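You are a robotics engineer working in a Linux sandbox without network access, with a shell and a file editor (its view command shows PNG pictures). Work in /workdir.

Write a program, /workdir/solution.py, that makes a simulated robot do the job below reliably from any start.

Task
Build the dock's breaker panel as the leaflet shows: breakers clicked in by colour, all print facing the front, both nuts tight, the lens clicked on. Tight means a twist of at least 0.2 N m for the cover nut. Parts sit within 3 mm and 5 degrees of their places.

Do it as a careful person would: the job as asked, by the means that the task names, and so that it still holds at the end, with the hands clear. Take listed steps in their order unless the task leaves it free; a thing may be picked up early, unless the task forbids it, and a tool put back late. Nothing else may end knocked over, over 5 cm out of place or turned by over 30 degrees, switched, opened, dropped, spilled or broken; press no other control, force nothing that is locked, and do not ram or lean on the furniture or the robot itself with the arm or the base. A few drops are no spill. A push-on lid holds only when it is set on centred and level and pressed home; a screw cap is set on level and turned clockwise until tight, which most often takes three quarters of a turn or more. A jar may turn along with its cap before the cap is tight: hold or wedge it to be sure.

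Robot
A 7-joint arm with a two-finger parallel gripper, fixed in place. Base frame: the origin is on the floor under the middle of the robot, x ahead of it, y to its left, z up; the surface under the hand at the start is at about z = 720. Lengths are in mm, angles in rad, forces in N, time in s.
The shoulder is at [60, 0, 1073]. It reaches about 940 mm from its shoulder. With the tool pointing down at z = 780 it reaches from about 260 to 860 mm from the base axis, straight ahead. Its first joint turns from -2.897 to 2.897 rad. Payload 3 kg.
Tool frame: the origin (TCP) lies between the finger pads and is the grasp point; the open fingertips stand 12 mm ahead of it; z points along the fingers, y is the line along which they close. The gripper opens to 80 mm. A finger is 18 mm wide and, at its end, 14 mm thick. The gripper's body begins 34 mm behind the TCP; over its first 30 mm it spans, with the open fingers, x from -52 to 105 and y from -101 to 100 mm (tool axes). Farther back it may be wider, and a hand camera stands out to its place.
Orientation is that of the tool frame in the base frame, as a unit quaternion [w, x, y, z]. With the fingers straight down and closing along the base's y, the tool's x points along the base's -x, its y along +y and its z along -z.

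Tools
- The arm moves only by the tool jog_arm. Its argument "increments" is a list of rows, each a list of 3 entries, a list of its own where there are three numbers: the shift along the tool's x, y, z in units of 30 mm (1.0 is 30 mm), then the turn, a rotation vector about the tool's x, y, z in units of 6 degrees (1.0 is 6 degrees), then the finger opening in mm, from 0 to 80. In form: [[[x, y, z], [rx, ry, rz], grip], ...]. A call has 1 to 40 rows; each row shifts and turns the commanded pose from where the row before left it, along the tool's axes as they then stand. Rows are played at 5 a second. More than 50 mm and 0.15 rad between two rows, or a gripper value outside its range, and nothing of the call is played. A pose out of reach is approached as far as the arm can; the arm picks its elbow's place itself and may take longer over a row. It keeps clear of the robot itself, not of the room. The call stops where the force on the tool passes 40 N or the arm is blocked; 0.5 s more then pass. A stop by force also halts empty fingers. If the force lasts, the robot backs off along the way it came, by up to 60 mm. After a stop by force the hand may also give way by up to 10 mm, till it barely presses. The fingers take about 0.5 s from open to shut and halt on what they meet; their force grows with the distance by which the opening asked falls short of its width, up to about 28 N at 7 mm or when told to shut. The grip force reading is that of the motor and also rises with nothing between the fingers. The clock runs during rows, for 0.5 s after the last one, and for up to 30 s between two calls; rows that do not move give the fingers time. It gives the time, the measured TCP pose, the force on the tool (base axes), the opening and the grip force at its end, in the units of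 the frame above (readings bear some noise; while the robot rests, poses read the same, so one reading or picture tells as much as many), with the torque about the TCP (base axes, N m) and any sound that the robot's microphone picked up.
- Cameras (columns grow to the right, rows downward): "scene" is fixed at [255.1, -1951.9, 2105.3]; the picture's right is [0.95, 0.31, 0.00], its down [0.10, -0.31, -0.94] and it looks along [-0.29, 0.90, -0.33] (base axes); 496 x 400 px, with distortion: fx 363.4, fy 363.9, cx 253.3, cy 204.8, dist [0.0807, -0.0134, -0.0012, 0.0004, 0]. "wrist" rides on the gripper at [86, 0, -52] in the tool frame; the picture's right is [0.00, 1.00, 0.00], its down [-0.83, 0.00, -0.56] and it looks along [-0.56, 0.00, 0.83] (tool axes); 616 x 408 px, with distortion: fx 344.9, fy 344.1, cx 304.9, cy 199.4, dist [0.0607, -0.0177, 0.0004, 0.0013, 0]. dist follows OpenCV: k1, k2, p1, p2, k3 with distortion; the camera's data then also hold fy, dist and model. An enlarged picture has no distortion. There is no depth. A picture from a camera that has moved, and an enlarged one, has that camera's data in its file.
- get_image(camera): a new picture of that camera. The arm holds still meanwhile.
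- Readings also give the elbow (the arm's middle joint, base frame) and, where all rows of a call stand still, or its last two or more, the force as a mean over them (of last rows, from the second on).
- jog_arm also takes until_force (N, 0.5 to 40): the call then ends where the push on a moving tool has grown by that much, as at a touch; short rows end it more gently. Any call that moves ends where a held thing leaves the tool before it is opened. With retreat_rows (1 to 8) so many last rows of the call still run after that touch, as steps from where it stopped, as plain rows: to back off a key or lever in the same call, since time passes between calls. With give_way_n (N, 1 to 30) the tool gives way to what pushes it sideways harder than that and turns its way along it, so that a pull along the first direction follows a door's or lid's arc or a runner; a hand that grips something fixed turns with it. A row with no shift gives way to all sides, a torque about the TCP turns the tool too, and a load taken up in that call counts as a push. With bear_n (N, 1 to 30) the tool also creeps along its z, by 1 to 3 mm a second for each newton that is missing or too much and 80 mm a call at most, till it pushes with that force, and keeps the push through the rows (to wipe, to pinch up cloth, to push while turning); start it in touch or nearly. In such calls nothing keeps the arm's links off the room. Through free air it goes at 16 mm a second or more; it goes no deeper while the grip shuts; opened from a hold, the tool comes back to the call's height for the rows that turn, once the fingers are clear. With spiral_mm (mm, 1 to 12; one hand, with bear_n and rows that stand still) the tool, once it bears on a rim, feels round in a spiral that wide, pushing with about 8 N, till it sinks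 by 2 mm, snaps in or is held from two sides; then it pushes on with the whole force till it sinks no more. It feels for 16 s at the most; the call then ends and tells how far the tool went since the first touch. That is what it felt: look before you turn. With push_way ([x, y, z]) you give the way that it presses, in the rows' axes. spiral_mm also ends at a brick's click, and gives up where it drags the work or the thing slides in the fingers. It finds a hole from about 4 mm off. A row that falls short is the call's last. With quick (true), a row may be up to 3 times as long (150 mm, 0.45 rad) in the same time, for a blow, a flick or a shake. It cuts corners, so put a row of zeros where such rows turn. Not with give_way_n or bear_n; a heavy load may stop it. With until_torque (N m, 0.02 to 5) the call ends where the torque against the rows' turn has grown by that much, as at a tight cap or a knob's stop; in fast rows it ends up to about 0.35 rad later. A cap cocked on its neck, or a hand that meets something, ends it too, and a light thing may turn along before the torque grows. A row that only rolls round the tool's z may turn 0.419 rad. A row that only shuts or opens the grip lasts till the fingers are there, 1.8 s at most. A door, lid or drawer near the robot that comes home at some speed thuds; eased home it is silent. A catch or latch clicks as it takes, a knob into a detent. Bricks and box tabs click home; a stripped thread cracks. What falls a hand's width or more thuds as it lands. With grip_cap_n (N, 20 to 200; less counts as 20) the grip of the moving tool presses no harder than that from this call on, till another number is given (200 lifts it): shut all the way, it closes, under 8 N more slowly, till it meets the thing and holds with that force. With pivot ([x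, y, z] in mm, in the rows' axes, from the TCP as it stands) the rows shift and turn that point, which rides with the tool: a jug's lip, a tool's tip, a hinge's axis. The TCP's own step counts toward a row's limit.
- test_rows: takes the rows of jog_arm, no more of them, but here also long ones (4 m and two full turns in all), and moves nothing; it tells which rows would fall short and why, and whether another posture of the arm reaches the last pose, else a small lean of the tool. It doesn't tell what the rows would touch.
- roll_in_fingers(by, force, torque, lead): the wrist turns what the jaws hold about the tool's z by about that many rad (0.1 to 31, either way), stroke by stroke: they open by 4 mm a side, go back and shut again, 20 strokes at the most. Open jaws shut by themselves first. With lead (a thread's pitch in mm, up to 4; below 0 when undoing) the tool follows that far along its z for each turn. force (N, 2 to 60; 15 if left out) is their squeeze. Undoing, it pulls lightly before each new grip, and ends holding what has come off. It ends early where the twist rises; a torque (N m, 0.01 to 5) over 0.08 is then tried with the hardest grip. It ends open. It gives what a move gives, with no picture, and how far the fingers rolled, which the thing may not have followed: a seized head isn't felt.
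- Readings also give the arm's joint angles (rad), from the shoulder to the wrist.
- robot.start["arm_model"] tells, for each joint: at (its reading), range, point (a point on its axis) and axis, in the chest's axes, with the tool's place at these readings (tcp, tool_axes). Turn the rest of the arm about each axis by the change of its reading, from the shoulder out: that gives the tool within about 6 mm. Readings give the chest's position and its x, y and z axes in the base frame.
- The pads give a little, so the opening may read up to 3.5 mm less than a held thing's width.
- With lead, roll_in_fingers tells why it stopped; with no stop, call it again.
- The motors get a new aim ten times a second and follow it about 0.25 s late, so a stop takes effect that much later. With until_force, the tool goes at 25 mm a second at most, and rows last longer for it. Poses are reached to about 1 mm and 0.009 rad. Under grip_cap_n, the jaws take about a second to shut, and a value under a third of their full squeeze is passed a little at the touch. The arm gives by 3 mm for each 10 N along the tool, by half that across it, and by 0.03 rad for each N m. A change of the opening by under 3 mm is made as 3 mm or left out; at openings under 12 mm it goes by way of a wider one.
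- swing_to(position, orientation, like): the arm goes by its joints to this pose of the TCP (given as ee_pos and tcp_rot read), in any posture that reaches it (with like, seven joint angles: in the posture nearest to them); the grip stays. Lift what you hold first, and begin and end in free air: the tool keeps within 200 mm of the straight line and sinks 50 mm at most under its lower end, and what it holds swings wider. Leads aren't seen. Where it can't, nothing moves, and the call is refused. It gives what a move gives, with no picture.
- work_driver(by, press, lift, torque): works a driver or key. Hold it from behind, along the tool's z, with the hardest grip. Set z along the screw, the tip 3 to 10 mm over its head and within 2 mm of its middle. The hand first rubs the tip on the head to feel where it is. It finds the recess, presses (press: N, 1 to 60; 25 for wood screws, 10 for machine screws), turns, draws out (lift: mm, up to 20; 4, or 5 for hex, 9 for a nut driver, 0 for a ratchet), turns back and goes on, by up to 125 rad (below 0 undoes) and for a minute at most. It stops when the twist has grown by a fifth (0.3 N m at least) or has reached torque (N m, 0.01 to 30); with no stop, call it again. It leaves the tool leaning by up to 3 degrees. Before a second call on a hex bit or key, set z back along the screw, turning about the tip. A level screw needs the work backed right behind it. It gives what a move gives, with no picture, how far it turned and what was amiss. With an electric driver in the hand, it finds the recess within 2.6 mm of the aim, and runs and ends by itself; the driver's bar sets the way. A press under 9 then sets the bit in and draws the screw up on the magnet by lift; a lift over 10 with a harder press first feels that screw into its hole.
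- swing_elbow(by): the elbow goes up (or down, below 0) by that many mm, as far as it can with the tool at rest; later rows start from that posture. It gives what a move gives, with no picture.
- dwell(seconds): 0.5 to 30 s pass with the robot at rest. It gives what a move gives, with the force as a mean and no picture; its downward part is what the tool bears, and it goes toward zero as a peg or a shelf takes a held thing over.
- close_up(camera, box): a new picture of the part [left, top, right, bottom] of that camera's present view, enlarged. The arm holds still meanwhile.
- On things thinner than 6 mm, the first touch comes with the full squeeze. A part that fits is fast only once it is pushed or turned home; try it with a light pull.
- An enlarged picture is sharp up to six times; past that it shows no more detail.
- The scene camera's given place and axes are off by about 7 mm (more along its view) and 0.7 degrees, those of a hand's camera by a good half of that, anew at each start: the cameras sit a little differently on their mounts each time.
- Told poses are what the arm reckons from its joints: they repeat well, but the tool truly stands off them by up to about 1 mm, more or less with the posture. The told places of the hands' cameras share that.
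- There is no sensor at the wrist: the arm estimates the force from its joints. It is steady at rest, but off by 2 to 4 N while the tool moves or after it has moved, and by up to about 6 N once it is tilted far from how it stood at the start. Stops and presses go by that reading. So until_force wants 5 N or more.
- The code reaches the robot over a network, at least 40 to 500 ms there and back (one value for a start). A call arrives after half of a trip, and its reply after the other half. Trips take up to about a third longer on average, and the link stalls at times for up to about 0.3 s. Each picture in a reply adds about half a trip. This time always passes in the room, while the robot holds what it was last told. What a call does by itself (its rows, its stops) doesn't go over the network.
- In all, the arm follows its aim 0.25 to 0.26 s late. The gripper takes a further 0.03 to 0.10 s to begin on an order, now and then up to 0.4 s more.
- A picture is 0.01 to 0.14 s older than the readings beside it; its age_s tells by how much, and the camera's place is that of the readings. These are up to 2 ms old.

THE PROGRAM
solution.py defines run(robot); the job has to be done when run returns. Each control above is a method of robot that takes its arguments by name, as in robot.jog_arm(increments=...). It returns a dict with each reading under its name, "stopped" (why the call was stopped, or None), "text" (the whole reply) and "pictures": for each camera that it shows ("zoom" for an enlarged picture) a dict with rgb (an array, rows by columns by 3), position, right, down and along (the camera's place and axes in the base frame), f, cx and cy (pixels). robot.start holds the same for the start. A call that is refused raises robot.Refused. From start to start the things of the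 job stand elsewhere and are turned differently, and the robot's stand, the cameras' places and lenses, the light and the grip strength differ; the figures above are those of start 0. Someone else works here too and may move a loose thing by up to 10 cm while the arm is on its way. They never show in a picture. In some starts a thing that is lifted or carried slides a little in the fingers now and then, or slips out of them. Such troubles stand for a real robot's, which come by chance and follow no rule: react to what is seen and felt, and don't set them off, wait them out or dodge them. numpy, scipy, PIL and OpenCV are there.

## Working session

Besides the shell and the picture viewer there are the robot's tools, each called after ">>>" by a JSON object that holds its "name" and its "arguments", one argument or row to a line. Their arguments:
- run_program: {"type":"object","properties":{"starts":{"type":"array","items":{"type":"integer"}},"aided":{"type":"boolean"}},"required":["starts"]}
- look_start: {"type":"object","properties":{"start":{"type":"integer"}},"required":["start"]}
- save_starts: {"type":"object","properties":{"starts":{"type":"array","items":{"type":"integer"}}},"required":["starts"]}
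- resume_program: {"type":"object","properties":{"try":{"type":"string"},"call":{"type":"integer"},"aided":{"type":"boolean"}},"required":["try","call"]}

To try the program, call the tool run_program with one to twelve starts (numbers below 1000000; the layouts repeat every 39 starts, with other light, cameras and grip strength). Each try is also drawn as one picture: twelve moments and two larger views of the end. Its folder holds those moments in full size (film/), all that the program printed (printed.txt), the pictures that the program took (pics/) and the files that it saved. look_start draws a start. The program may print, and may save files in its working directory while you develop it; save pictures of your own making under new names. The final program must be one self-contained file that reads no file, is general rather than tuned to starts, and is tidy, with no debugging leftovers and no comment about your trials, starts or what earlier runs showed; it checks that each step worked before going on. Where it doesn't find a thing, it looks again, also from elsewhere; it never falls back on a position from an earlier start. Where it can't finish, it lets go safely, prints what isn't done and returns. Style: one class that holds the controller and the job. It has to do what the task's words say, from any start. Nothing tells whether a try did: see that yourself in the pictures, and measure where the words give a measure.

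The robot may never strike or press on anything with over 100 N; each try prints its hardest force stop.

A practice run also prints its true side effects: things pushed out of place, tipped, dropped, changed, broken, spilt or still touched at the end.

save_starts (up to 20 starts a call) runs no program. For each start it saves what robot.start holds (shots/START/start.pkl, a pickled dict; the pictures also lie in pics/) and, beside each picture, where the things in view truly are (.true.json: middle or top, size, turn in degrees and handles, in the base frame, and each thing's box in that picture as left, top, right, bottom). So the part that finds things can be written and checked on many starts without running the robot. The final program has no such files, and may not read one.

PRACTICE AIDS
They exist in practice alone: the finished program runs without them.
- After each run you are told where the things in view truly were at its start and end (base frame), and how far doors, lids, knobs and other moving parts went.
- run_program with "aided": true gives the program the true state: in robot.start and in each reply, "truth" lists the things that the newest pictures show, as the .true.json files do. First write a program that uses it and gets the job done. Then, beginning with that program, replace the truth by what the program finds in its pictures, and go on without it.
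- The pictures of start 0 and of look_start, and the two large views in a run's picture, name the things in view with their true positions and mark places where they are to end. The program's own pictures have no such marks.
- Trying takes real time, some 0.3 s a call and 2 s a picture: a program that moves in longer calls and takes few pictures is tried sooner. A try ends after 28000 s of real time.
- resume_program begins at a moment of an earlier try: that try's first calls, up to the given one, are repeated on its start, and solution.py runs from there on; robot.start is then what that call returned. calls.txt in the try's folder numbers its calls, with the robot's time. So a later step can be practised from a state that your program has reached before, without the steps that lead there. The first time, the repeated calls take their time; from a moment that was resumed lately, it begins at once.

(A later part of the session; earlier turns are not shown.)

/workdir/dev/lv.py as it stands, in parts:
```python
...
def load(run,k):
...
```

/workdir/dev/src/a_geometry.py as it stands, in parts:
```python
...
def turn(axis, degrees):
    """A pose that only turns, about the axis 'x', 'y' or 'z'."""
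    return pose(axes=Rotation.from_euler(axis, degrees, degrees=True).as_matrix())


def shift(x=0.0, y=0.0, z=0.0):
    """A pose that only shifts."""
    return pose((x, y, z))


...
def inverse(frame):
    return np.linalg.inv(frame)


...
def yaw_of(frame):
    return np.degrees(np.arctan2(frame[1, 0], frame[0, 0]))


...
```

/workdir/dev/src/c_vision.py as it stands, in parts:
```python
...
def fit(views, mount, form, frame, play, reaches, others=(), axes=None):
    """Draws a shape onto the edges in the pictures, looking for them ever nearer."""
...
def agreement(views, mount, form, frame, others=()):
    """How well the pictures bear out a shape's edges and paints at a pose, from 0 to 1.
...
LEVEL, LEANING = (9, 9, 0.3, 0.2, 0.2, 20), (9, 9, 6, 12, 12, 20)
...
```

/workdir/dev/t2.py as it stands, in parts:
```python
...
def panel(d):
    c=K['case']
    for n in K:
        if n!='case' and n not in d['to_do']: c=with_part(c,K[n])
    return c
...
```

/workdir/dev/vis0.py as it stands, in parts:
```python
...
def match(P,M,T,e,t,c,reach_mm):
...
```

```bash
cd /workdir/dev && cat com.py lv.py t2.py t_loc.py tab.py t_plan.py; ls
```

```text
import pickle,glob,time,sys
exec(compile(''.join(open(f).read() for f in sorted(glob.glob('/workdir/dev/src/*.py'))),'/workdir/solution.py','exec'))
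np.set_printoptions(precision=2,suppress=True,linewidth=200)
K=make_parts()
def undist(P):
    if 'dist' in P:
        K=np.array([[P['f'],0,P['cx']],[0,P['fy'],P['cy']],[0,0,1]]); K2=K.copy(); K2[1,1]=P['f']
        P=dict(P,rgb=cv2.undistort(P['rgb'],K,P['dist'],None,K2)); del P['dist']
    return P
def vec(T): return np.r_[T[:3,3],Rotation.from_matrix(T[:3,:3]).as_rotvec(degrees=True)]
def overlay(v,mount,items,scale=1):
    im=np.clip((v.image/16)**2-4,0,255).astype('u1')[...,::-1].copy(); im[v.clear==0]//=2
    im=cv2.resize(im,None,fx=scale,fy=scale,interpolation=cv2.INTER_CUBIC)
    for form,T in items:
        m=edges_in_sight(v,mount,form,T,())
        for x,y in np.int32((pixels(v,carry(inverse(v.told@mount)@T,form.edges[m]))+.5)*scale): im[y,x]=(255,0,255)
    return im
from com import *
def load(run,k):
    d=pickle.load(open(f'{run}/v{k:03d}.pkl','rb'))
    p=dict(d['picture']); p['rgb']=cv2.imdecode(p['rgb'],1)
    v=make_view(p,d['distance'],d['cast'])
    for body in finger_solids(d['opening']):
        hand=inverse(v.told@d['mount'])@d['tool']
        mask_out(v,carry(hand,np.r_[body.low,body.high]),1.0 if d['carried'] else 3.0)
    d['rgb']=p['rgb']
    return v,d
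def sheet(ims,cols=3,w=None,name='o.png'):
    if w: ims=[cv2.resize(i,(w,int(w*i.shape[0]/i.shape[1])),interpolation=cv2.INTER_AREA) for i in ims]
    while len(ims)%cols: ims.append(ims[0]*0)
    cv2.imwrite(name,np.vstack([np.hstack(ims[i:i+cols]) for i in range(0,len(ims),cols)]))
if __name__=='__main__':
    run=sys.argv[1]; ks=eval(sys.argv[2]); ims=[]
    for k in ks:
        v,d=load(run,k); im=d['rgb'][...,::-1].copy(); cv2.putText(im,str(k),(5,25),0,0.9,(0,0,255),2); ims.append(im)
    print(ims[0].shape)
    sheet(ims,int(sys.argv[3]) if len(sys.argv)>3 else 3,int(sys.argv[4]) if len(sys.argv)>4 else 600)
from lv import *
def panel(d):
    c=K['case']
    for n in K:
        if n!='case' and n not in d['to_do']: c=with_part(c,K[n])
    return c
if __name__=='__main__':
  run=sys.argv[1]; ims=[]
  for k in eval(sys.argv[2]):
    v,d=load(run,k); n=d['carried']; C=panel(d); it=[]
    if n:
        s,H=locate_held(v,d['mount'],K[n],d['tool'],d['held'],[(C.shape,d['places']['case'])]); it=[(K[n].shape,d['tool']@H)]
        for f in (edge_matches,paint_matches):
            g,w,x=f(v,d['mount'],*it[0],[(C.shape,d['places']['case'])]); print(k,{(list(PAINTS)[i] if f is paint_matches else int(i)):(round(w[g==i].sum()),round(float(np.average(x[g==i],weights=w[g==i])),2)) for i in np.unique(g)})
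    oth=it+[]
    F,_=fit([v],d['mount'],C.shape,d['places']['case'],(3,3,.4,.05,.05,1),(3,2,1.2,.8,.5),oth)
    S=3; im=cv2.resize(d['rgb'][...,::-1],None,fx=S,fy=S,interpolation=cv2.INTER_CUBIC)
    for (form,T),o,col in [((C.shape,F),oth,(0,255,0))]+[(x,(),(255,0,255)) for x in it]:
        m=edges_in_sight(v,d['mount'],form,T,o)
        for x,y in np.int32((pixels(v,carry(inverse(v.told@d['mount'])@T,form.edges[m]))+.5)*S): cv2.circle(im,(int(x),int(y)),2,col,-1)
    ims.append(im[:,450:1400] if len(sys.argv)<4 else im)
  sheet(ims,2,900)
from lv import *
NM={'panel cover':'cover','lamp lens':'lens','double breaker':'main breaker'}
def builder(board,mount):
    b=PanelBuilder.__new__(PanelBuilder); b.parts=dict(K); b.panel=b.parts.pop('case'); b.board=b.case=board; b.places={}; b.mount=mount; b.carried=None
    return b
if __name__=='__main__':
  for f in sorted(glob.glob('../runs/00[78]_*/data.pkl'))[int(sys.argv[1])::2]:
    t0=time.time(); d=pickle.load(open(f,'rb')); cast=(.07,-.09,0); I=np.eye(4)
    V=[make_view(undist(P),330,cast) for P in d['views']]
    r=[locate([v],I,K['case'],grid(d['F'],-60,60,-90,-20,4)) for v in V[1:5]]
    F,mount=calibrate(V[1:5],K['case'].shape,[x[1] for x in r])
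    cast=colour_cast(V[1:2],mount,K['case'].shape,F); V=[make_view(undist(P),330,cast) for P in d['views']]
    b=builder(F,mount); out=[]
    for n in sorted(b.parts, key=lambda name: (name != 'cover', 'bar' in name)):
        s,T=locate(V[5:],mount,K[n],b.ground(n),b.things(n))
        if T is None: out.append(n+' NONE'); continue
        if s>FOUND: b.places[n]=T
        c=middle_of(K[n].shape,T)
        cand=[t for t in d['truth'] if NM.get(t['name'],t['name'])==n or ('nut' in n and 'nut' in t['name'])]
        tt=min(cand,key=lambda t:np.linalg.norm(c-t['centre']))
        e=np.linalg.norm(c-tt['centre']); tilt=np.degrees(np.arccos(T[2,2])); dy=wrap(yaw_of(T)-tt['yaw'])
        if 'nut' in n or n=='lens' or tt['tilt']: dy=0
        if 'bar' in n: dy=wrap(2*dy)/2
        out.append(f"{n[:3]} {s:.2f}"+(f" !!e{e:.1f} t{tilt:.0f}/{tt['tilt']} y{dy:.0f}" if e>1.6 or abs(tilt-tt['tilt'])>2 or abs(dy)>2 else ''))
    print(f[8:19],', '.join(out),round(time.time()-t0,1),flush=True)
import sys,re,glob,collections
T=collections.defaultdict(list)
for f in sorted(sum((glob.glob(f'../runs/{a}*/log.txt') for a in sys.argv[1:]),[])):
    name=None; ins=False; cur=None
    for l in open(f):
        l=l.strip()
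        if l.startswith('install '): name=l[8:].split(' t=')[0]
        if l.startswith('insert '): cur=[f.split('start')[1][:-8]]; T[name].append(cur)
        if l.startswith('over [') and cur is not None: v=[float(x) for x in l[6:-1].split()]; cur.append('%.1f'%v[2] if len(cur)>1 or v[2]<3.6 or 'nut' in name else '(%.1f %.1f %.1f)'%tuple(v[:3]))
        if l.startswith('off seat') and cur is not None:
            v=[float(x) for x in l[10:].split(']')[0].split()]
            if abs(v[0])>1 or abs(v[1])>1 or max(map(abs,v[3:5]))>1.7: cur.append('off[%.1f %.1f %.1f|%.1f %.1f]'%tuple(v[:5]))
for n,r in T.items(): print(n,':',' ; '.join(c[0]+'='+' '.join(c[1:]) for c in r))
exec(open('com.py').read())
import json
NM={'panel cover':'cover','lamp lens':'lens','double breaker':'main breaker'}
NOM={'front nut':(280,-68),'back nut':(350,-68),'lens':(210,-68),'neutral bar':(-315,100)}
rng=np.random.default_rng(0)
for s in eval(sys.argv[1]):
    t0=time.time()
    st=pickle.load(open(f'../shots/{s}/start.pkl','rb')); arm=make_arm(st)
    L={(t['name'],tuple(t['centre'])):t for f in glob.glob(f'../shots/{s}/**/*.true.json',recursive=True) for t in (lambda j:j if isinstance(j,list) else j.get('things',j.get('truth')))(json.load(open(f)))}.values()
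    c=[t for t in L if t['name']=='panel cover'][0]; F=shift(*c['centre'][:2],729)@turn('z',c['yaw'])@shift(-280,-60)
    P={}
    for t in L:
        n=NM.get(t['name'],t['name'])
        if n=='cover nut': n='back nut' if 'front nut' in P else 'front nut'
        if n not in K: continue
        R=turn('z',t['yaw'])@turn('y',t['tilt']*rng.choice([-1,1]))
        T=shift(*t['centre'])@R; T=shift(*(t['centre']-middle_of(K[n].shape,T)))@T
        if t['tilt'] in(0,90): T[2,3]+=t['foot_top_z'][0]-carry(T,K[n].shape.corners)[:,2].min()
        P[n]=T
    for n in NOM:
        if n not in P: P[n]=F@shift(*NOM[n])
    P['case']=F; out=[]
    for n in list(K)[1:]:
        for k in range(5):
            things=[(K[m].shape,P[m]) for m in P if m!=n]
            mv=plan(arm,F,things,F,K[n],P[n])
            if mv is None: pickle.dump(dict(P=P,n=n,F=F,s=s),open(f'/tmp/p_{s}_{n[:3]}.pkl','wb')); out.append(n+' FAIL %d r%.0f'%(k,np.hypot(P[n][0,3]-60,P[n][1,3]))); H=make_map(F,[(K[m].shape,P[m]) for m in P]).layers[0]; im=cv2.applyColorMap(np.uint8(np.clip((H-720)*4,0,255)),cv2.COLORMAP_JET); b=np.int32(carry(inverse(F),np.array([[60,0,0],middle_of(K[n].shape,P[n])]))[:,:2]+REACH); cv2.line(im,tuple(b[0]),tuple(b[1]),(255,255,255),1); cv2.imwrite(f'/tmp/f_{s}_{n[:3]}.png',im[720:250:-1,200:620]); P[n]=F@K[n].seat; break
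            a,b=P[n]@mv.pick,mv.goal@mv.hold
            if not mv.seating: out.append(f"{n[:3]}:w{mv.width:.0f} {tilt_of(a):.0f}{'^v'[int(a[2,0]<0)]}>{tilt_of(b):.0f}{'^v'[int(b[2,0]<0)]}")
            elif tilt_of(a)>1 or mv.width>60: out.append(f"{n[:3]}:S w{mv.width:.0f} {tilt_of(a):.0f}")
            P[n]=mv.goal
            if mv.seating: break
    print(s,', '.join(out),round(time.time()-t0,1),flush=True)
base.py
com.py
exp1.py
exp2.py
exp_base.py
g1.pkl
g1.py
g2.pkl
g2.py
g3.pkl
g3.py
g4.py
g5.py
geo.py
kin.py
log.py
lv.py
mk.sh
mont.py
mp.py
o.png
o2.png
src
src_old
t1.py
t2.py
t3.py
t4.py
t5.py
t_cal.py
t_cam.py
t_col.py
t_dbg.py
t_leaf.py
t_leaf2.py
t_loc.py
t_plan.py
tab.py
vis0.py
```

```bash
cd /workdir && grep -n "roll" runs/018_start40/calls.txt; head -5 runs/018_start40/calls.txt; sed -n 340,372p runs/018_start40/calls.txt; sed -n 262,282p runs/018_start40/log.txt; for r in 017_start28 017_start3 018_start61 018_start62 018_start68 018_start69; do echo $r; grep -A5 "tighten" runs/$r/log.txt | grep -E "twist [0-9]|! " | cut -c1-150; done
```

```text
357:357 640.6 s roll_in_fingers
359:359 689.0 s roll_in_fingers
361:361 737.4 s roll_in_fingers
363:363 783.9 s roll_in_fingers
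375:375 836.5 s roll_in_fingers
387:387 908.1 s roll_in_fingers
389:389 932.4 s roll_in_fingers
401:401 982.4 s roll_in_fingers
1 4.0 s swing_to
2 4.2 s close_up
3 7.7 s swing_to
4 7.9 s close_up
5 10.6 s swing_to
340 577.7 s jog_arm
341 579.4 s jog_arm
342 580.3 s jog_arm
343 580.5 s close_up
344 582.2 s jog_arm
345 583.3 s jog_arm
346 585.5 s jog_arm
347 585.7 s close_up
348 587.0 s jog_arm
349 588.5 s jog_arm
350 589.8 s jog_arm
351 590.0 s close_up
352 592.0 s jog_arm
353 597.2 s swing_to
354 598.3 s jog_arm
355 599.6 s jog_arm
356 600.6 s jog_arm
357 640.6 s roll_in_fingers
358 641.5 s jog_arm
359 689.0 s roll_in_fingers
360 689.9 s jog_arm
361 737.4 s roll_in_fingers
362 738.3 s jog_arm
363 783.9 s roll_in_fingers
364 785.0 s jog_arm
365 786.0 s jog_arm
366 787.1 s jog_arm
367 788.2 s jog_arm
368 789.3 s jog_arm
369 790.4 s jog_arm
370 791.4 s jog_arm
371 792.5 s jog_arm
372 793.6 s jog_arm
    -> next_move Move(w25 o36 seat=True goal(-102.9 -54.8 39.4 y-0.1 t0.1))
  pick front nut Move(w25 o36 seat=True goal(-102.9 -54.8 39.4 y-0.1 t0.1)) t=557 cpu=87
    v78 locate front nut 0.50 (350.2 -68.1 0.2 y44.9 t0.2) moved 0.6 0
  insert (-224.0 -825.9 -690.5 y44.9 t0.0) t=572 cpu=87
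    v79 held 0.65 [-1.03 -0.25  2.53  0.03  0.18 -0.  ]
    v79 case 0.60 (0.7 1.0 0.2 y-0.1 t0.1) True
    v80 held 0.64 [-0.23 -0.07  0.45  0.01 -0.19 -0.  ]
    v80 case 0.66 (0.9 1.1 -0.1 y0.0 t0.1) True
    ! stopped in row 7: touch  (-103.2 -54.9 63.9 y179.6 t179.8) op 24.1  
      over [ 0.07 -0.31  5.84  0.16 -0.04 -0.36]
    v81 held 0.66 [ 0.06  0.07  0.19  0.02 -0.06 -0.  ]
    v81 case 0.67 (0.8 1.0 -0.2 y0.1 t0.1) True
      over [ 0.    0.05  5.84  0.13 -0.09 -0.46]
  release t=586 cpu=88
  is_seated front nut 6.5 t=590 cpu=88
    v82 case 0.58 (0.6 0.6 -0.2 y0.1 t0.1) True
    -> is_seated True
    off seat [-0.12  0.08  5.93  0.12 -0.17  1.63] 0.64
  tighten front nut t=590 cpu=89
    ! the twist at the wrist rose to the torque asked for  (-101.9 -55.7 57.5 y-54.6 t179.9) op 38.4  5.323
    twist t=784 cpu=89
017_start28
    ! the twist at the wrist rose to the torque asked for  (-102.7 -56.7 56.9 y-51.2 t179.7) op 38.4  2.112
      -> twist 0.27999999999999997
    ! the twist at the wrist rose to the torque asked for  (103.2 55.5 55.9 y162.8 t179.6) op 38.4  8.884
      -> twist 0.16
    ! the twist at the wrist rose to the torque asked for  (103.3 55.1 56.6 y-92.9 t179.6) op 39.4  10.542
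017_start3
    ! the twist at the wrist rose to the torque asked for  (-102.6 -55.3 56.8 y-107.7 t179.3) op 39.4  8.343
      -> twist 0.41999999999999993
    ! the twist at the wrist rose to the torque asked for  (103.5 56.2 56.7 y-127.5 t179.9) op 38.6  3.002
      -> twist 0.42
018_start61
    ! the twist at the wrist rose to the torque asked for  (-102.6 -55.7 57.4 y-92.8 t179.9) op 38.2  5.603
      -> twist 0.37
    ! the twist at the wrist rose to the torque asked for  (103.5 56.6 57.9 y-57.1 t179.8) op 38.5  10.524
      -> twist 0.4
018_start62
    ! the twist at the wrist rose to the torque asked for  (-103.1 -55.8 56.8 y-89.2 t179.8) op 39.4  11.153
      -> twist 0.39
    ! the twist at the wrist rose to the torque asked for  (103.2 55.9 56.2 y-129.1 t179.9) op 39.4  2.007
      -> twist 0.27
018_start68
    ! the twist at the wrist rose to the torque asked for  (-103.6 -54.9 56.9 y-59.3 t179.8) op 39.4  7.069
      -> twist 0.41000000000000003
    ! the twist at the wrist rose to the torque asked for  (102.6 56.0 56.8 y-137.7 t179.4) op 39.4  9.146
      -> twist 0.4
018_start69
    ! the twist at the wrist rose to the torque asked for  (-103.4 -55.3 57.3 y-54.2 t179.7) op 38.2  10.489
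      -> twist 0.37
    ! the twist at the wrist rose to the torque asked for  (102.6 56.3 56.3 y-44.0 t179.5) op 39.3  4.503
      -> twist 0.37
```

```bash
cd /workdir && cat > solution.py <<'EOF'
import numpy as np
def run(robot):
    def show(tag, r):
        print(tag, r['wrist_torque'], np.round(r['ft_force'],1), r['opening'], r.get('finger_force'), round(r['joint angles'][6],3), (r.get('stopped') or '')[:50])
    print(robot.start['text'][:900])
    show('start', robot.start)
    def step(a, g): return robot.jog_arm(increments=[[[0,0,0],[0,0,a],g],[[0,0,0],[0,0,0],g]])
    for a in (0,-0.5,-0.5,0.2,0.2,0.2,0.2): show('open %.1f'%a, step(a,40))
    show('shut', step(0,0)); show('shut', step(0,0))
    for k in range(10): show('turn', step(0.2,0))
    show('open', step(0,40)); show('open', step(0,40))
    for k in range(2): show('open turn', step(0.2,40))
    show('shut', step(0,0)); show('shut', step(0,0))
    for k in range(6): show('turn', step(0.2,0))
    show('open', step(0,40))
EOF
```

```text
(no output)
```

>>> {"name": "resume_program", "arguments": {
  "try": "018_start40",
  "call": 363
}}

```text
start 40: the program ran to its end; ended at 820 s after 32 calls; force stops 0; side effects: none; picture: runs/019_start40/film.png
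truly, at the start (base frame, mm): neutral bar middle [488.0, 665.0, 737.0], turned -45.0 degrees; ground bar middle [596.0, 555.0, 737.0], turned 40.0 degrees; panel cover middle [880.0, 215.0, 752.0], turned -45.0 degrees; double breaker middle [417.0, 646.0, 753.0], turned -5.0 degrees; surge module middle [597.0, 201.0, 732.0], turned -132.0 degrees; red breaker middle [355.0, 560.0, 753.0], turned -45.0 degrees; yellow breaker middle [475.0, 571.0, 753.0], turned -45.0 degrees; blue breaker middle [405.0, 510.0, 753.0], turned -45.0 degrees; green breaker middle [520.0, 527.0, 753.0], turned -45.0 degrees; cover nut middle [839.0, 75.0, 737.0], turned -45.0 degrees
truly, at the end (base frame, mm): panel cover middle [641.0, 371.0, 778.0], turned -45.0 degrees; double breaker middle [596.0, 416.0, 758.0], turned -45.0 degrees; surge module middle [623.0, 389.0, 755.0], turned -44.0 degrees; red breaker middle [641.0, 371.0, 758.0], turned -45.0 degrees; green breaker middle [695.0, 317.0, 758.0], turned -45.0 degrees; cover nut middle [528.0, 404.0, 776.0], turned -136.0 degrees; cover nut middle [790.0, 125.0, 737.0], turned -45.0 degrees; dock panel case middle [641.0, 371.0, 756.0], turned -45.0 degrees; dock panel parts board middle [669.0, 385.0, 729.0], turned -45.0 degrees; dock panel leaflet middle [730.0, 699.0, 853.0], turned -42.0 degrees
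 [-0.001, -0.646, 0.763, 0.0]
ft_force: [-0.1, -0.5, -3.3]
mean force: [-0.14, -0.57, -3.29]
wrist_torque: [-0.25, 0.09, 0.01]
opening: 38.4
finger_force: 0.1
joint angles: [0.468, 0.667, 0.243, 1.929, -0.276, 0.579, -0.511]
elbow: [281.9, 134.0, 1271.9]
chest position: [-0.0, -0.1, 1073.1]
chest axes: [[1.0, 0.0, 0.0], [0.0, 1.0, 0.0], [0.0, 0.0, 1.0]]
fingers rolled: 5.323
strokes: 6
stopped: the twist at the wrist rose to the torque asked for
start [-0.25, 0.09, 0.01] [-0.1 -0.5 -3.3] 38.4 0.1 -0.511 the twist at the wrist rose to the torque asked fo
open 0.0 [-0.28, 0.1, 0.01] [-0.1 -0.4 -3.3] 38.4 0.0 -0.511 
open -0.5 [-0.54, 0.01, -0.04] [ 0.6  1.4 -1.1] 38.4 0.1 -0.553 
open -0.5 [-0.5, 0.19, 0.04] [1.3 1.7 0. ] 38.4 0.1 -0.595 
open 0.2 [-0.5, 0.2, 0.03] [ 1.   1.7 -0.9] 38.4 0.0 -0.581 
open 0.2 [-0.33, 0.01, -0.02] [-0.5 -0.1 -1. ] 38.4 0.1 -0.565 
open 0.2 [-0.21, -0.03, -0.06] [-0.9 -0.2 -1.6] 38.4 0.1 -0.548 
open 0.2 [-0.28, 0.04, -0.03] [ 0.  -0.1 -0.9] 38.4 0.0 -0.527 
shut [-0.2, 0.06, 0.15] [-1.2 -0.1 -0.2] 24.1 25.4 -0.529 
shut [-0.22, 0.2, 0.13] [-1.  -0.3 -0.1] 24.1 24.9 -0.529 
turn [-0.35, 0.01, 0.17] [ 0.   0.  -0.9] 24.1 25.0 -0.518 
turn [-0.19, 0.01, 0.12] [-0.3 -0.5 -0.3] 24.5 24.6 -0.501 
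turn [-0.14, 0.28, 0.15] [ 1.  -0.4  0.4] 24.5 25.3 -0.48 
turn [-0.09, 0.22, 0.1] [ 0.2 -1.  -0.4] 24.5 24.4 -0.463 
turn [-0.27, 0.01, 0.11] [-0.6 -0.4  0. ] 24.5 25.1 -0.445 
turn [-0.22, -0.02, 0.32] [-0.6 -0.7 -1.1] 24.8 25.3 -0.426 
turn [-0.3, -0.16, 0.3] [ 0.   0.3 -1.3] 24.8 25.4 -0.407 
turn [-0.24, 0.1, 0.11] [ 1.9  0.1 -0.7] 24.8 24.9 -0.389 
turn [-0.11, 0.02, 0.08] [ 0.2  0.4 -0.3] 25.2 24.5 -0.37 
turn [-0.17, 0.0, 0.01] [ 0.3 -0.2 -0.7] 25.2 24.9 -0.351 
open [-0.2, -0.03, -0.08] [0.4 0.1 0. ] 40.1 0.1 -0.347 
open [-0.19, -0.04, -0.09] [ 0.3  0.2 -0.2] 40.1 0.2 -0.347 
open turn [-0.05, 0.07, -0.08] [ 0.6  0.  -0.9] 40.1 0.1 -0.326 
open turn [0.06, 0.16, -0.09] [ 1.2 -0.5 -0.6] 40.1 0.0 -0.311 
shut [0.08, 0.11, 0.04] [ 0.8 -0.4 -0.6] 25.2 25.1 -0.311 
shut [0.01, -0.02, 0.02] [ 0.6 -0.3 -0.6] 25.2 25.6 -0.312 
turn [0.18, 0.16, 0.06] [ 0.5 -0.5 -0.8] 25.2 25.3 -0.295 
turn [-0.01, 0.04, 0.15] [-0.3  0.8 -1.5] 25.2 25.1 -0.276 
turn [-0.14, -0.19, 0.17] [-0.1  0.9 -1.3] 25.2 25.4 -0.262 
turn [-0.34, -0.14, 0.01] [-0.2  1.2 -0.4] 25.2 24.9 -0.241 
turn [-0.25, -0.07, 0.2] [-0.8  0.3 -0.4] 25.2 25.5 -0.222 
turn [-0.23, 0.16, 0.16] [-0.1  0.   0.3] 25.2 25.1 -0.206 
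open [-0.26, 0.22, 0.01] [ 0.6 -0.3  0.2] 40.1 0.1 -0.199
```

```bash
cd /workdir && cat > solution.py <<'EOF'
import numpy as np
def run(robot):
    def show(tag, r):
        print(tag, r['t'], r['ee_pos'], r['wrist_torque'], r['opening'], round(r['joint angles'][6],3), r.get('fingers rolled'), r.get('strokes'), (r.get('stopped') or '')[:70])
    show('start', robot.start)
    for k in range(4):
        show('roll', robot.roll_in_fingers(by=12.5, lead=1, force=40, torque=0.35))
    for k in range(3):
        robot.jog_arm(increments=[[[0,0,0],[0,0,-1],40]]*2)
        robot.jog_arm(increments=[[[0,0,0],[0,0,0.3],40]])
        show('shut', robot.jog_arm(increments=[[[0,0,0],[0,0,0],0]]))
        show('until', robot.jog_arm(increments=[[[0,0,0],[0,0,0.4],0]]*12, until_torque=0.24))
        robot.jog_arm(increments=[[[0,0,0],[0,0,0],40]])
EOF
```

```text
(no output)
```

>>> {"name": "resume_program", "arguments": {
  "try": "018_start40",
  "call": 362
}}

```text
start 40: the program ran to its end; ended at 839 s after 19 calls; force stops 0; side effects: none; picture: runs/020_start40/film.png
truly, at the start (base frame, mm): neutral bar middle [488.0, 665.0, 737.0], turned -45.0 degrees; ground bar middle [596.0, 555.0, 737.0], turned 40.0 degrees; panel cover middle [880.0, 215.0, 752.0], turned -45.0 degrees; double breaker middle [417.0, 646.0, 753.0], turned -5.0 degrees; surge module middle [597.0, 201.0, 732.0], turned -132.0 degrees; red breaker middle [355.0, 560.0, 753.0], turned -45.0 degrees; yellow breaker middle [475.0, 571.0, 753.0], turned -45.0 degrees; blue breaker middle [405.0, 510.0, 753.0], turned -45.0 degrees; green breaker middle [520.0, 527.0, 753.0], turned -45.0 degrees; cover nut middle [839.0, 75.0, 737.0], turned -45.0 degrees
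truly, at the end (base frame, mm): panel cover middle [641.0, 371.0, 778.0], turned -45.0 degrees; double breaker middle [595.0, 416.0, 758.0], turned -45.0 degrees; surge module middle [622.0, 389.0, 755.0], turned -44.0 degrees; green breaker middle [695.0, 317.0, 758.0], turned -45.0 degrees; cover nut middle [528.0, 404.0, 776.0], turned -134.0 degrees; cover nut middle [790.0, 125.0, 737.0], turned -45.0 degrees; dock panel case middle [641.0, 371.0, 756.0], turned -45.0 degrees; dock panel parts board middle [669.0, 385.0, 729.0], turned -45.0 degrees; dock panel leaflet middle [730.0, 699.0, 853.0], turned -42.0 degrees
start 738.3 [528.1, 403.7, 786.5] [-0.4, 0.14, -0.01] 38.4 1.257 None None 
roll 750.4 [528.1, 403.5, 786.1] [-0.42, -0.08, -0.08] 38.4 1.674 0.367 2 the twist at the wrist rose to the torque asked for
roll 775.1 [527.8, 403.2, 786.1] [0.03, 0.18, 0.02] 38.4 -0.496 1.623 3 the twist at the wrist rose to the torque asked for
roll 809.2 [528.2, 403.5, 785.9] [-0.13, 0.06, 0.06] 38.4 -1.033 3.491 5 the twist at the wrist rose to the torque asked for
roll 820.1 [528.0, 403.9, 785.9] [-0.21, -0.05, 0.02] 38.4 -1.016 0.017 2 the twist at the wrist rose to the torque asked for
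shut 823.2 [528.1, 403.7, 785.8] [-0.28, 0.12, -0.02] 25.2 -1.173 None None 
until 824.8 [528.2, 403.4, 785.8] [-0.34, -0.3, -0.11] 24.5 -1.054 None None stopped in row 5: the torque grew by the amount asked; the commanded p
shut 828.9 [528.1, 403.6, 785.7] [-0.66, 0.24, 0.1] 25.2 -1.215 None None 
until 831.3 [528.1, 403.4, 785.7] [-0.39, 0.47, -0.12] 24.5 -1.037 None None stopped in row 7: the torque grew by the amount asked; the commanded p
shut 835.6 [527.9, 403.5, 785.2] [0.08, 0.0, -0.03] 25.2 -1.196 None None 
until 837.9 [527.9, 403.4, 785.2] [-0.4, 0.01, -0.02] 24.5 -0.977 None None stopped in row 7: the torque grew by the amount asked; the commanded p
```

```bash
cd /workdir/dev && cat > q1.py <<'EOF'
import json,glob,collections
seen=set()
for s in range(39):
    for f in glob.glob(f'../shots/{s}/**/*.true.json',recursive=True):
        j=json.load(open(f)); j=j if isinstance(j,list) else j.get('things',j.get('truth'))
        for t in j:
            k=(s,t['name'],tuple(t['centre']))
            if k in seen: continue
            seen.add(k)
            if t.get('tilt',0) not in (0,) and 'leaflet' not in t['name']: print(s,t['name'],t['tilt'],t['foot_top_z'],end=' | ')
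EOF
python q1.py; echo; cd ..; grep -h "locate" runs/01[78]_*/log.txt | grep -E " t([2-9]|[1-7][0-9]|1[0-7][0-9])\.[0-9]\)" | cut -c1-110 | sed 's/^ *//' | head -70
```

```text
0 surge module 90 [729.0, 753.0] | 1 surge module 90 [720.0, 744.0] | 2 surge module 90 [720.0, 744.0] | 2 red breaker 90 [729.0, 753.0] | 2 green breaker 90 [729.0, 753.0] | 3 surge module 90 [729.0, 753.0] | 3 yellow breaker 90 [729.0, 753.0] | 4 surge module 97 [718.0, 755.0] | 4 blue breaker 90 [729.0, 753.0] | 6 surge module 90 [729.0, 753.0] | 7 surge module 90 [729.0, 753.0] | 8 surge module 90 [729.0, 753.0] | 9 surge module 90 [720.0, 754.0] | 9 yellow breaker 90 [729.0, 753.0] | 10 surge module 90 [729.0, 753.0] | 11 surge module 90 [729.0, 753.0] | 11 red breaker 90 [729.0, 753.0] | 12 surge module 90 [720.0, 744.0] | 12 blue breaker 90 [729.0, 753.0] | 13 surge module 90 [720.0, 744.0] | 13 blue breaker 90 [729.0, 753.0] | 14 surge module 90 [729.0, 753.0] | 14 blue breaker 90 [729.0, 753.0] | 15 surge module 83 [719.0, 759.0] | 15 yellow breaker 90 [729.0, 753.0] | 15 blue breaker 90 [729.0, 753.0] | 16 surge module 97 [719.0, 757.0] | 16 yellow breaker 90 [729.0, 753.0] | 17 surge module 99 [718.0, 757.0] | 17 red breaker 90 [729.0, 753.0] | 18 surge module 90 [720.0, 744.0] | 18 yellow breaker 90 [729.0, 753.0] | 18 green breaker 90 [729.0, 753.0] | 19 surge module 90 [720.0, 744.0] | 20 surge module 90 [720.0, 757.0] | 21 surge module 90 [729.0, 753.0] | 21 yellow breaker 90 [729.0, 753.0] | 22 surge module 74 [718.0, 759.0] | 23 surge module 90 [729.0, 753.0] | 23 yellow breaker 90 [729.0, 753.0] | 23 blue breaker 90 [729.0, 753.0] | 24 yellow breaker 90 [729.0, 753.0] | 25 surge module 90 [720.0, 744.0] | 26 blue breaker 90 [729.0, 753.0] | 27 surge module 90 [720.0, 744.0] | 27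 blue breaker 90 [729.0, 753.0] | 29 surge module 90 [729.0, 753.0] | 29 red breaker 90 [729.0, 753.0] | 29 blue breaker 90 [729.0, 753.0] | 30 blue breaker 90 [729.0, 753.0] | 30 green breaker 90 [729.0, 753.0] | 31 surge module 90 [729.0, 753.0] | 32 surge module 90 [720.0, 744.0] | 32 red breaker 90 [729.0, 753.0] | 32 blue breaker 90 [729.0, 753.0] | 33 surge module 90 [729.0, 753.0] | 34 surge module 90 [729.0, 753.0] | 34 yellow breaker 90 [729.0, 753.0] | 34 blue breaker 90 [729.0, 753.0] | 34 green breaker 90 [729.0, 753.0] | 36 surge module 80 [719.0, 758.0] | 37 surge module 90 [729.0, 753.0] | 38 surge module 90 [720.0, 744.0] | 38 red breaker 90 [729.0, 753.0] | 38 yellow breaker 90 [729.0, 753.0] | 
v16 locate surge module 0.65 (-196.0 -68.1 -0.0 y-0.0 t2.2) moved 1.0 2
v39 locate surge module 0.66 (-195.8 -68.4 0.5 y0.0 t2.2) moved 0.7 0
v47 locate yellow breaker 0.70 (-258.5 24.9 0.7 y0.0 t2.2) moved 0.6 2
v32 locate ground bar 0.65 (-194.0 134.6 -1.0 y120.9 t2.9) moved 2.0 3
v34 locate neutral bar 0.53 (-275.4 116.1 1.6 y138.2 t3.7) moved 1.9 4
v78 locate ground bar 0.66 (-194.0 135.1 -0.6 y120.9 t2.8) moved 0.7 0
v92 locate neutral bar 0.60 (-275.3 116.2 1.6 y138.3 t3.4) moved 0.2 0
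v10 locate lens 0.52 (208.4 -68.6 4.6 y44.5 t3.6) 
v46 locate surge module 0.66 (400.7 -200.7 -7.0 y150.2 t2.0) moved 0.6 2
v86 locate neutral bar 0.68 (-380.7 26.6 4.7 y93.0 t3.8) moved 4.2 3
v18 locate red breaker 0.60 (-334.5 -67.9 0.1 y-0.1 t2.2) moved 1.6 2
v47 locate surge module 0.47 (114.4 -146.0 33.1 y2.6 t175.3) 
v48 locate surge module 0.67 (114.5 -145.2 32.1 y3.1 t168.1) moved 1.3 7
v55 locate surge module 0.61 (114.7 -146.9 35.9 y-177.5 t169.1) moved 4.1 6
v62 locate surge module 0.54 (113.3 -147.8 33.1 y-173.5 t179.7) moved 3.3 11
v65 locate surge module 0.62 (114.3 -148.3 33.1 y-176.6 t179.5) moved 1.1 3
v67 locate surge module 0.56 (135.0 -191.8 1.8 y116.9 t6.4) moved 54.3 179
v75 locate surge module 0.68 (160.8 -174.8 -8.1 y-59.4 t2.0) moved 0.5 2
v78 locate surge module 0.68 (160.8 -174.8 -8.0 y-59.4 t2.0) moved 0.1 0
v81 locate surge module 0.66 (160.7 -174.5 -8.1 y-59.4 t2.1) moved 0.3 0
v84 locate surge module 0.67 (160.7 -174.6 -8.1 y-59.5 t2.0) moved 0.1 0
v87 locate surge module 0.67 (160.7 -174.7 -8.0 y-59.4 t2.0) moved 0.2 0
v10 locate lens 0.66 (202.8 -50.4 12.8 y107.2 t179.9) 
v86 locate neutral bar 0.53 (-322.7 -45.3 14.2 y38.7 t179.3) 
v87 locate neutral bar 0.59 (-322.8 -45.3 13.9 y38.9 t179.4) moved 0.4 0
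v96 locate neutral bar 0.63 (343.1 -186.0 -3.2 y-100.9 t101.9) moved 2.0 11
v10 locate lens 0.55 (208.2 -68.4 4.8 y64.0 t5.0) 
v16 locate surge module 0.58 (-195.3 -139.6 3.3 y-88.7 t74.7) moved 4.4 10
v39 locate surge module 0.66 (-195.0 -139.7 5.6 y-86.8 t76.5) moved 2.2 2
v49 locate yellow breaker 0.66 (-258.3 25.3 0.7 y0.0 t2.0) moved 1.0 3
v66 locate neutral bar 0.66 (-321.9 109.3 0.8 y-153.2 t10.5) moved 2.3 11
v69 locate neutral bar 0.66 (-323.6 108.3 -0.5 y-153.9 t10.9) moved 3.4 10
v72 locate neutral bar 0.67 (-323.5 108.4 -0.6 y-154.0 t10.8) moved 3.2 10
v75 locate neutral bar 0.65 (-323.7 108.3 -0.9 y-153.9 t10.8) moved 3.6 10
v76 locate neutral bar 0.57 (-322.4 109.7 -0.0 y-153.7 t7.6) moved 2.0 4
v30 locate lens 0.60 (209.3 -68.3 -0.2 y18.2 t2.1) moved 1.2 6
v30 locate lens 0.57 (210.3 -68.7 1.9 y38.4 t3.0) moved 2.6 12
v61 locate yellow breaker 0.67 (-258.6 25.1 1.3 y-0.0 t2.2) moved 1.4 2
v64 locate yellow breaker 0.68 (-258.5 25.3 1.2 y0.0 t2.2) moved 0.2 0
v67 locate yellow breaker 0.67 (-258.5 25.1 1.2 y0.0 t2.2) moved 0.2 0
v88 locate neutral bar 0.61 (-326.7 124.5 4.1 y49.1 t5.8) moved 4.0 6
```

```bash
cd /workdir; grep -n -B4 -A3 "left the tool" runs/01[0-8]_*/log.txt | cut -c1-190 | sed 's/runs\///; s/\/log.txt//; s/   */ /g' | head -90
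```

```text
017_start3-147- next_move surge module t=364 cpu=71
017_start3-148- -> next_move Move(w33 o44 seat=True goal(-25.1 -0.2 4.4 y-0.0 t0.0))
017_start3-149- pick surge module Move(w33 o44 seat=True goal(-25.1 -0.2 4.4 y-0.0 t0.0)) t=364 cpu=71
017_start3-150- v51 locate surge module 0.60 (240.1 -176.4 -8.8 y-89.6 t0.5) moved 1.9 1
017_start3:151: ! stopped in row 1: the held thing left the tool (240.8 -177.0 61.2 y-89.6 t179.3) op 0.0 
017_start3-152- !!! pick it slipped out of the fingers
017_start3-153- search surge module t=382 cpu=72
017_start3-154- inspect surge module None t=382 cpu=72
--
018_start54-115- -> next_move Move(w41 o52 seat=False goal(149.5 -156.7 2.9 y91.2 t90.0))
018_start54-116- pick surge module Move(w41 o52 seat=False goal(149.5 -156.7 2.9 y91.2 t90.0)) t=234 cpu=64
018_start54-117- v45 locate surge module 0.74 (-208.3 -132.5 7.2 y-93.0 t82.7) moved 0.8 0
018_start54-118- set_down (149.5 -156.7 2.9 y91.2 t90.0) t=255 cpu=65
018_start54:119: ! the held thing left the tool (122.6 -143.2 83.7 y43.9 t172.4) op 0.0 
018_start54-120- !!! set_down it slipped out of the fingers
018_start54-121- search surge module t=259 cpu=65
018_start54-122- inspect surge module None t=259 cpu=65
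--
018_start60-102- -> next_move Move(w54 o65 seat=False goal(400.0 -175.0 -9.0 y-90.0 t0.0))
018_start60-103- pick surge module Move(w54 o65 seat=False goal(400.0 -175.0 -9.0 y-90.0 t0.0)) t=247 cpu=62
018_start60-104- v41 locate surge module 0.75 (-410.5 -220.2 3.0 y-161.9 t89.8) moved 1.9 0
018_start60-105- set_down (400.0 -175.0 -9.0 y-90.0 t0.0) t=263 cpu=63
018_start60:106: ! the held thing left the tool (-297.3 -99.9 144.0 y-122.2 t140.8) op 0.0 
018_start60-107- !!! set_down it slipped out of the fingers
018_start60-108- search surge module t=266 cpu=63
018_start60-109- inspect surge module None t=266 cpu=63
--
018_start60-223- next_move green breaker t=615 cpu=92
018_start60-224- -> next_move Move(w33 o44 seat=True goal(75.7 0.4 4.4 y-0.1 t0.1))
018_start60-225- pick green breaker Move(w33 o44 seat=True goal(75.7 0.4 4.4 y-0.1 t0.1)) t=615 cpu=92
018_start60-226- v70 locate green breaker 0.64 (-194.8 24.9 -0.4 y-0.0 t0.6) moved 0.1 0
018_start60:227: ! stopped in row 4: the held thing left the tool (-194.6 24.5 64.4 y-0.2 t179.0) op 9.0 
018_start60-228- !!! pick it slipped out of the fingers
018_start60-229- search green breaker t=634 cpu=93
018_start60-230- inspect green breaker None t=634 cpu=93
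--
018_start60-280- -> next_move Move(w12 o23 seat=True goal(-0.2 56.1 10.6 y-0.2 t0.1))
018_start60-281- pick neutral bar Move(w12 o23 seat=True goal(-0.2 56.1 10.6 y-0.2 t0.1)) t=758 cpu=103
018_start60-282- v84 locate neutral bar 0.65 (-400.6 -175.2 -8.8 y59.8 t0.4) moved 0.8 0
018_start60-283- insert (-78.6 -624.6 -718.4 y45.1 t0.0) t=772 cpu=104
018_start60:284: ! the held thing left the tool (-275.1 -54.6 91.2 y-142.7 t179.5) op 0.0 
018_start60-285- !!! insert it slipped out of the fingers
018_start60-286- search neutral bar t=777 cpu=104
018_start60-287- inspect neutral bar None t=777 cpu=104
--
018_start60-290- next_move neutral bar t=786 cpu=106
018_start60-291- -> next_move Move(w12 o23 seat=False goal(400.0 -183.7 41.0 y90.0 t90.0))
018_start60-292- pick neutral bar Move(w12 o23 seat=False goal(400.0 -183.7 41.0 y90.0 t90.0)) t=786 cpu=108
018_start60-293- v87 locate neutral bar 0.59 (-322.8 -45.3 13.9 y38.9 t179.4) moved 0.4 0
018_start60:294: ! stopped in row 3: the held thing left the tool (-358.7 -74.2 95.8 y38.7 t150.3) op 0.0 
018_start60-295- !!! pick it slipped out of the fingers
018_start60-296- search neutral bar t=809 cpu=109
018_start60-297- inspect neutral bar None t=809 cpu=109
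--
018_start60-314- -> next_move Move(w12 o23 seat=False goal(400.0 -200.0 -9.0 y90.0 t0.0))
018_start60-315- pick neutral bar Move(w12 o23 seat=False goal(400.0 -200.0 -9.0 y90.0 t0.0)) t=863 cpu=121
018_start60-316- v93 locate neutral bar 0.73 (400.6 -165.6 41.9 y179.6 t90.0) moved 0.6 0
018_start60-317- set_down (400.0 -200.0 -9.0 y90.0 t0.0) t=883 cpu=122
018_start60:318: ! the held thing left the tool (399.7 -200.5 83.0 y-99.3 t144.3) op 0.0 
018_start60-319- !!! set_down it slipped out of the fingers
018_start60-320- search neutral bar t=896 cpu=122
018_start60-321- inspect neutral bar None t=896 cpu=122
```

```bash
cd /workdir/dev && cat > q2.py <<'EOF'
from t2 import *
import re
for run in sorted(glob.glob('../runs/01[78]_*')):
    for l in open(run+'/log.txt'):
        m=re.match(r'\s*v(\d+) locate (surge module|\w+ breaker) .* t([0-3]\.\d)\) moved',l)
        if not m: continue
        k,n=int(m[1]),m[2]
        if k<36: continue
        v,d=load(run,k)
        if n not in d['places'] or d['places'][n][2,2]<.9: continue
        oth=[(panel(d).shape if a=='case' else K[a].shape,f) for a,f in d['places'].items() if a!=n]
        f=K[n].shape; T=d['places'][n]; T=shift(*T[:3,3])@turn('z',yaw_of(T))
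        L,_=fit([v],d['mount'],f,T,LEVEL,(4,3,2,1.2,.8),oth); M,_=fit([v],d['mount'],f,L,LEANING,(2,1.2,.8,.8),oth)
        eye=(inverse(L)@v.told@d['mount'])[:3,3]
        print(run[-7:],k,n[:5],'%.2f %.2f'%(agreement([v],d['mount'],f,L,oth),agreement([v],d['mount'],f,M,oth)),vec(inverse(L)@M),eye.round())
EOF
python q2.py 2>&1 | awk 'NR%2==0' | head -40
```

```text
start28 43 red b 0.64 0.68 [-0.22  0.06  0.56  0.1   1.16 -0.07] [ 83.   3. 170.]
start28 51 blue  0.66 0.71 [-0.19  0.07  0.58  0.12  1.05 -0.06] [ 81.   3. 171.]
_start3 51 surge 0.60 0.68 [-0.33 -0.02  0.79  0.    1.59 -0.07] [ 86.  -5. 181.]
_start3 64 red b 0.60 0.64 [-0.27  0.03  0.61  0.1   1.33 -0.05] [ 88.  -4. 180.]
_start3 76 blue  0.60 0.61 [-0.21  0.07 -0.    0.14  0.4   0.09] [-87.   4. 181.]
_start3 83 green 0.59 0.59 [-0.11 -0.05 -0.01 -0.09  0.26 -0.05] [-87.   4. 181.]
start40 47 red b 0.62 0.67 [-0.38 -0.06  0.38 -0.13  1.28  0.05] [ 88.   5. 180.]
start40 55 blue  0.62 0.62 [-0.09 -0.01 -0.05 -0.03  0.26 -0.01] [-88.  -6. 180.]
start41 46 surge 0.60 0.65 [ 0.55  0.07  0.39  0.11 -1.89  0.1 ] [-82.   3. 180.]
start41 54 blue  0.54 0.56 [-0.28  0.1   0.81  0.45  1.66 -0.09] [ 96. -28. 189.]
start41 57 blue  0.54 0.58 [-0.21 -0.01  0.94  0.32  1.66  0.05] [ 95. -28. 188.]
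start41 60 blue  0.53 0.56 [-0.41  0.17  0.67  0.59  1.84 -0.2 ] [ 95. -29. 189.]
start41 65 yello 0.62 0.67 [-0.48  0.01  0.47  0.03  1.59 -0.08] [ 82.  -3. 181.]
start41 77 green 0.57 0.57 [-0.05  0.27  0.3   0.46 -0.21  0.2 ] [-84.   2. 179.]
start54 41 main  0.62 0.62 [-0.12  0.27  0.21  0.57  0.02  0.12] [-85.   0. 174.]
start54 72 surge 0.64 0.65 [-0.41 -0.11  0.68 -0.2   1.93  0.26] [ 84.  -1. 174.]
start54 78 surge 0.66 0.68 [-0.59 -0.12  0.09 -0.22  1.42  0.25] [ 86.  -1. 171.]
start54 84 surge 0.65 0.68 [-0.71 -0.11 -0.02 -0.22  1.72  0.19] [ 85.  -0. 171.]
start60 50 surge 0.65 0.67 [-0.25  0.08  0.14  0.16  0.79 -0.05] [ 86.  -1. 179.]
start60 62 yello 0.61 0.63 [-0.13  0.12  0.45  0.26  0.8  -0.09] [ 85.  -3. 180.]
start60 70 green 0.63 0.65 [-0.36  0.    0.19 -0.    1.01 -0.05] [ 88.  -2. 179.]
start61 41 surge 0.36 0.61 [ 0.48  0.04 -1.31  0.08 -1.73 -1.4 ] [-85.  -4. 179.]
start61 49 yello 0.59 0.66 [-0.57 -0.1   0.38 -0.21  1.76  0.  ] [ 85.   6. 180.]
start61 57 green 0.60 0.61 [-0.29 -0.02  0.23 -0.05  0.92  0.02] [ 87.   6. 177.]
start62 47 red b 0.62 0.69 [-0.37  0.07  0.74  0.14  1.69 -0.21] [ 88.  -0. 176.]
start62 59 blue  0.62 0.63 [-0.2  -0.01  0.3  -0.04  0.09 -0.  ] [-88.   1. 175.]
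start68 43 surge 0.64 0.66 [ 0.28  0.07  0.19  0.13 -0.92  0.05] [-87.   0. 190.]
start68 61 yello 0.60 0.67 [-0.51  0.02  0.72  0.03  1.99 -0.06] [ 88.  -1. 190.]
start68 67 yello 0.59 0.67 [-0.85  0.06  0.06  0.08  2.02 -0.08] [ 91.  -0. 187.]
start68 79 green 0.60 0.63 [-0.21  0.06  0.39  0.14  0.95 -0.08] [ 89.  -1. 189.]
start69 43 red b 0.63 0.68 [-0.1  -0.01  0.92 -0.    1.22 -0.  ] [ 88.  -1. 179.]
start69 53 blue  0.57 0.58 [-0.13  0.03  0.12  0.05  0.4   0.01] [ 87.  -1. 180.]
```

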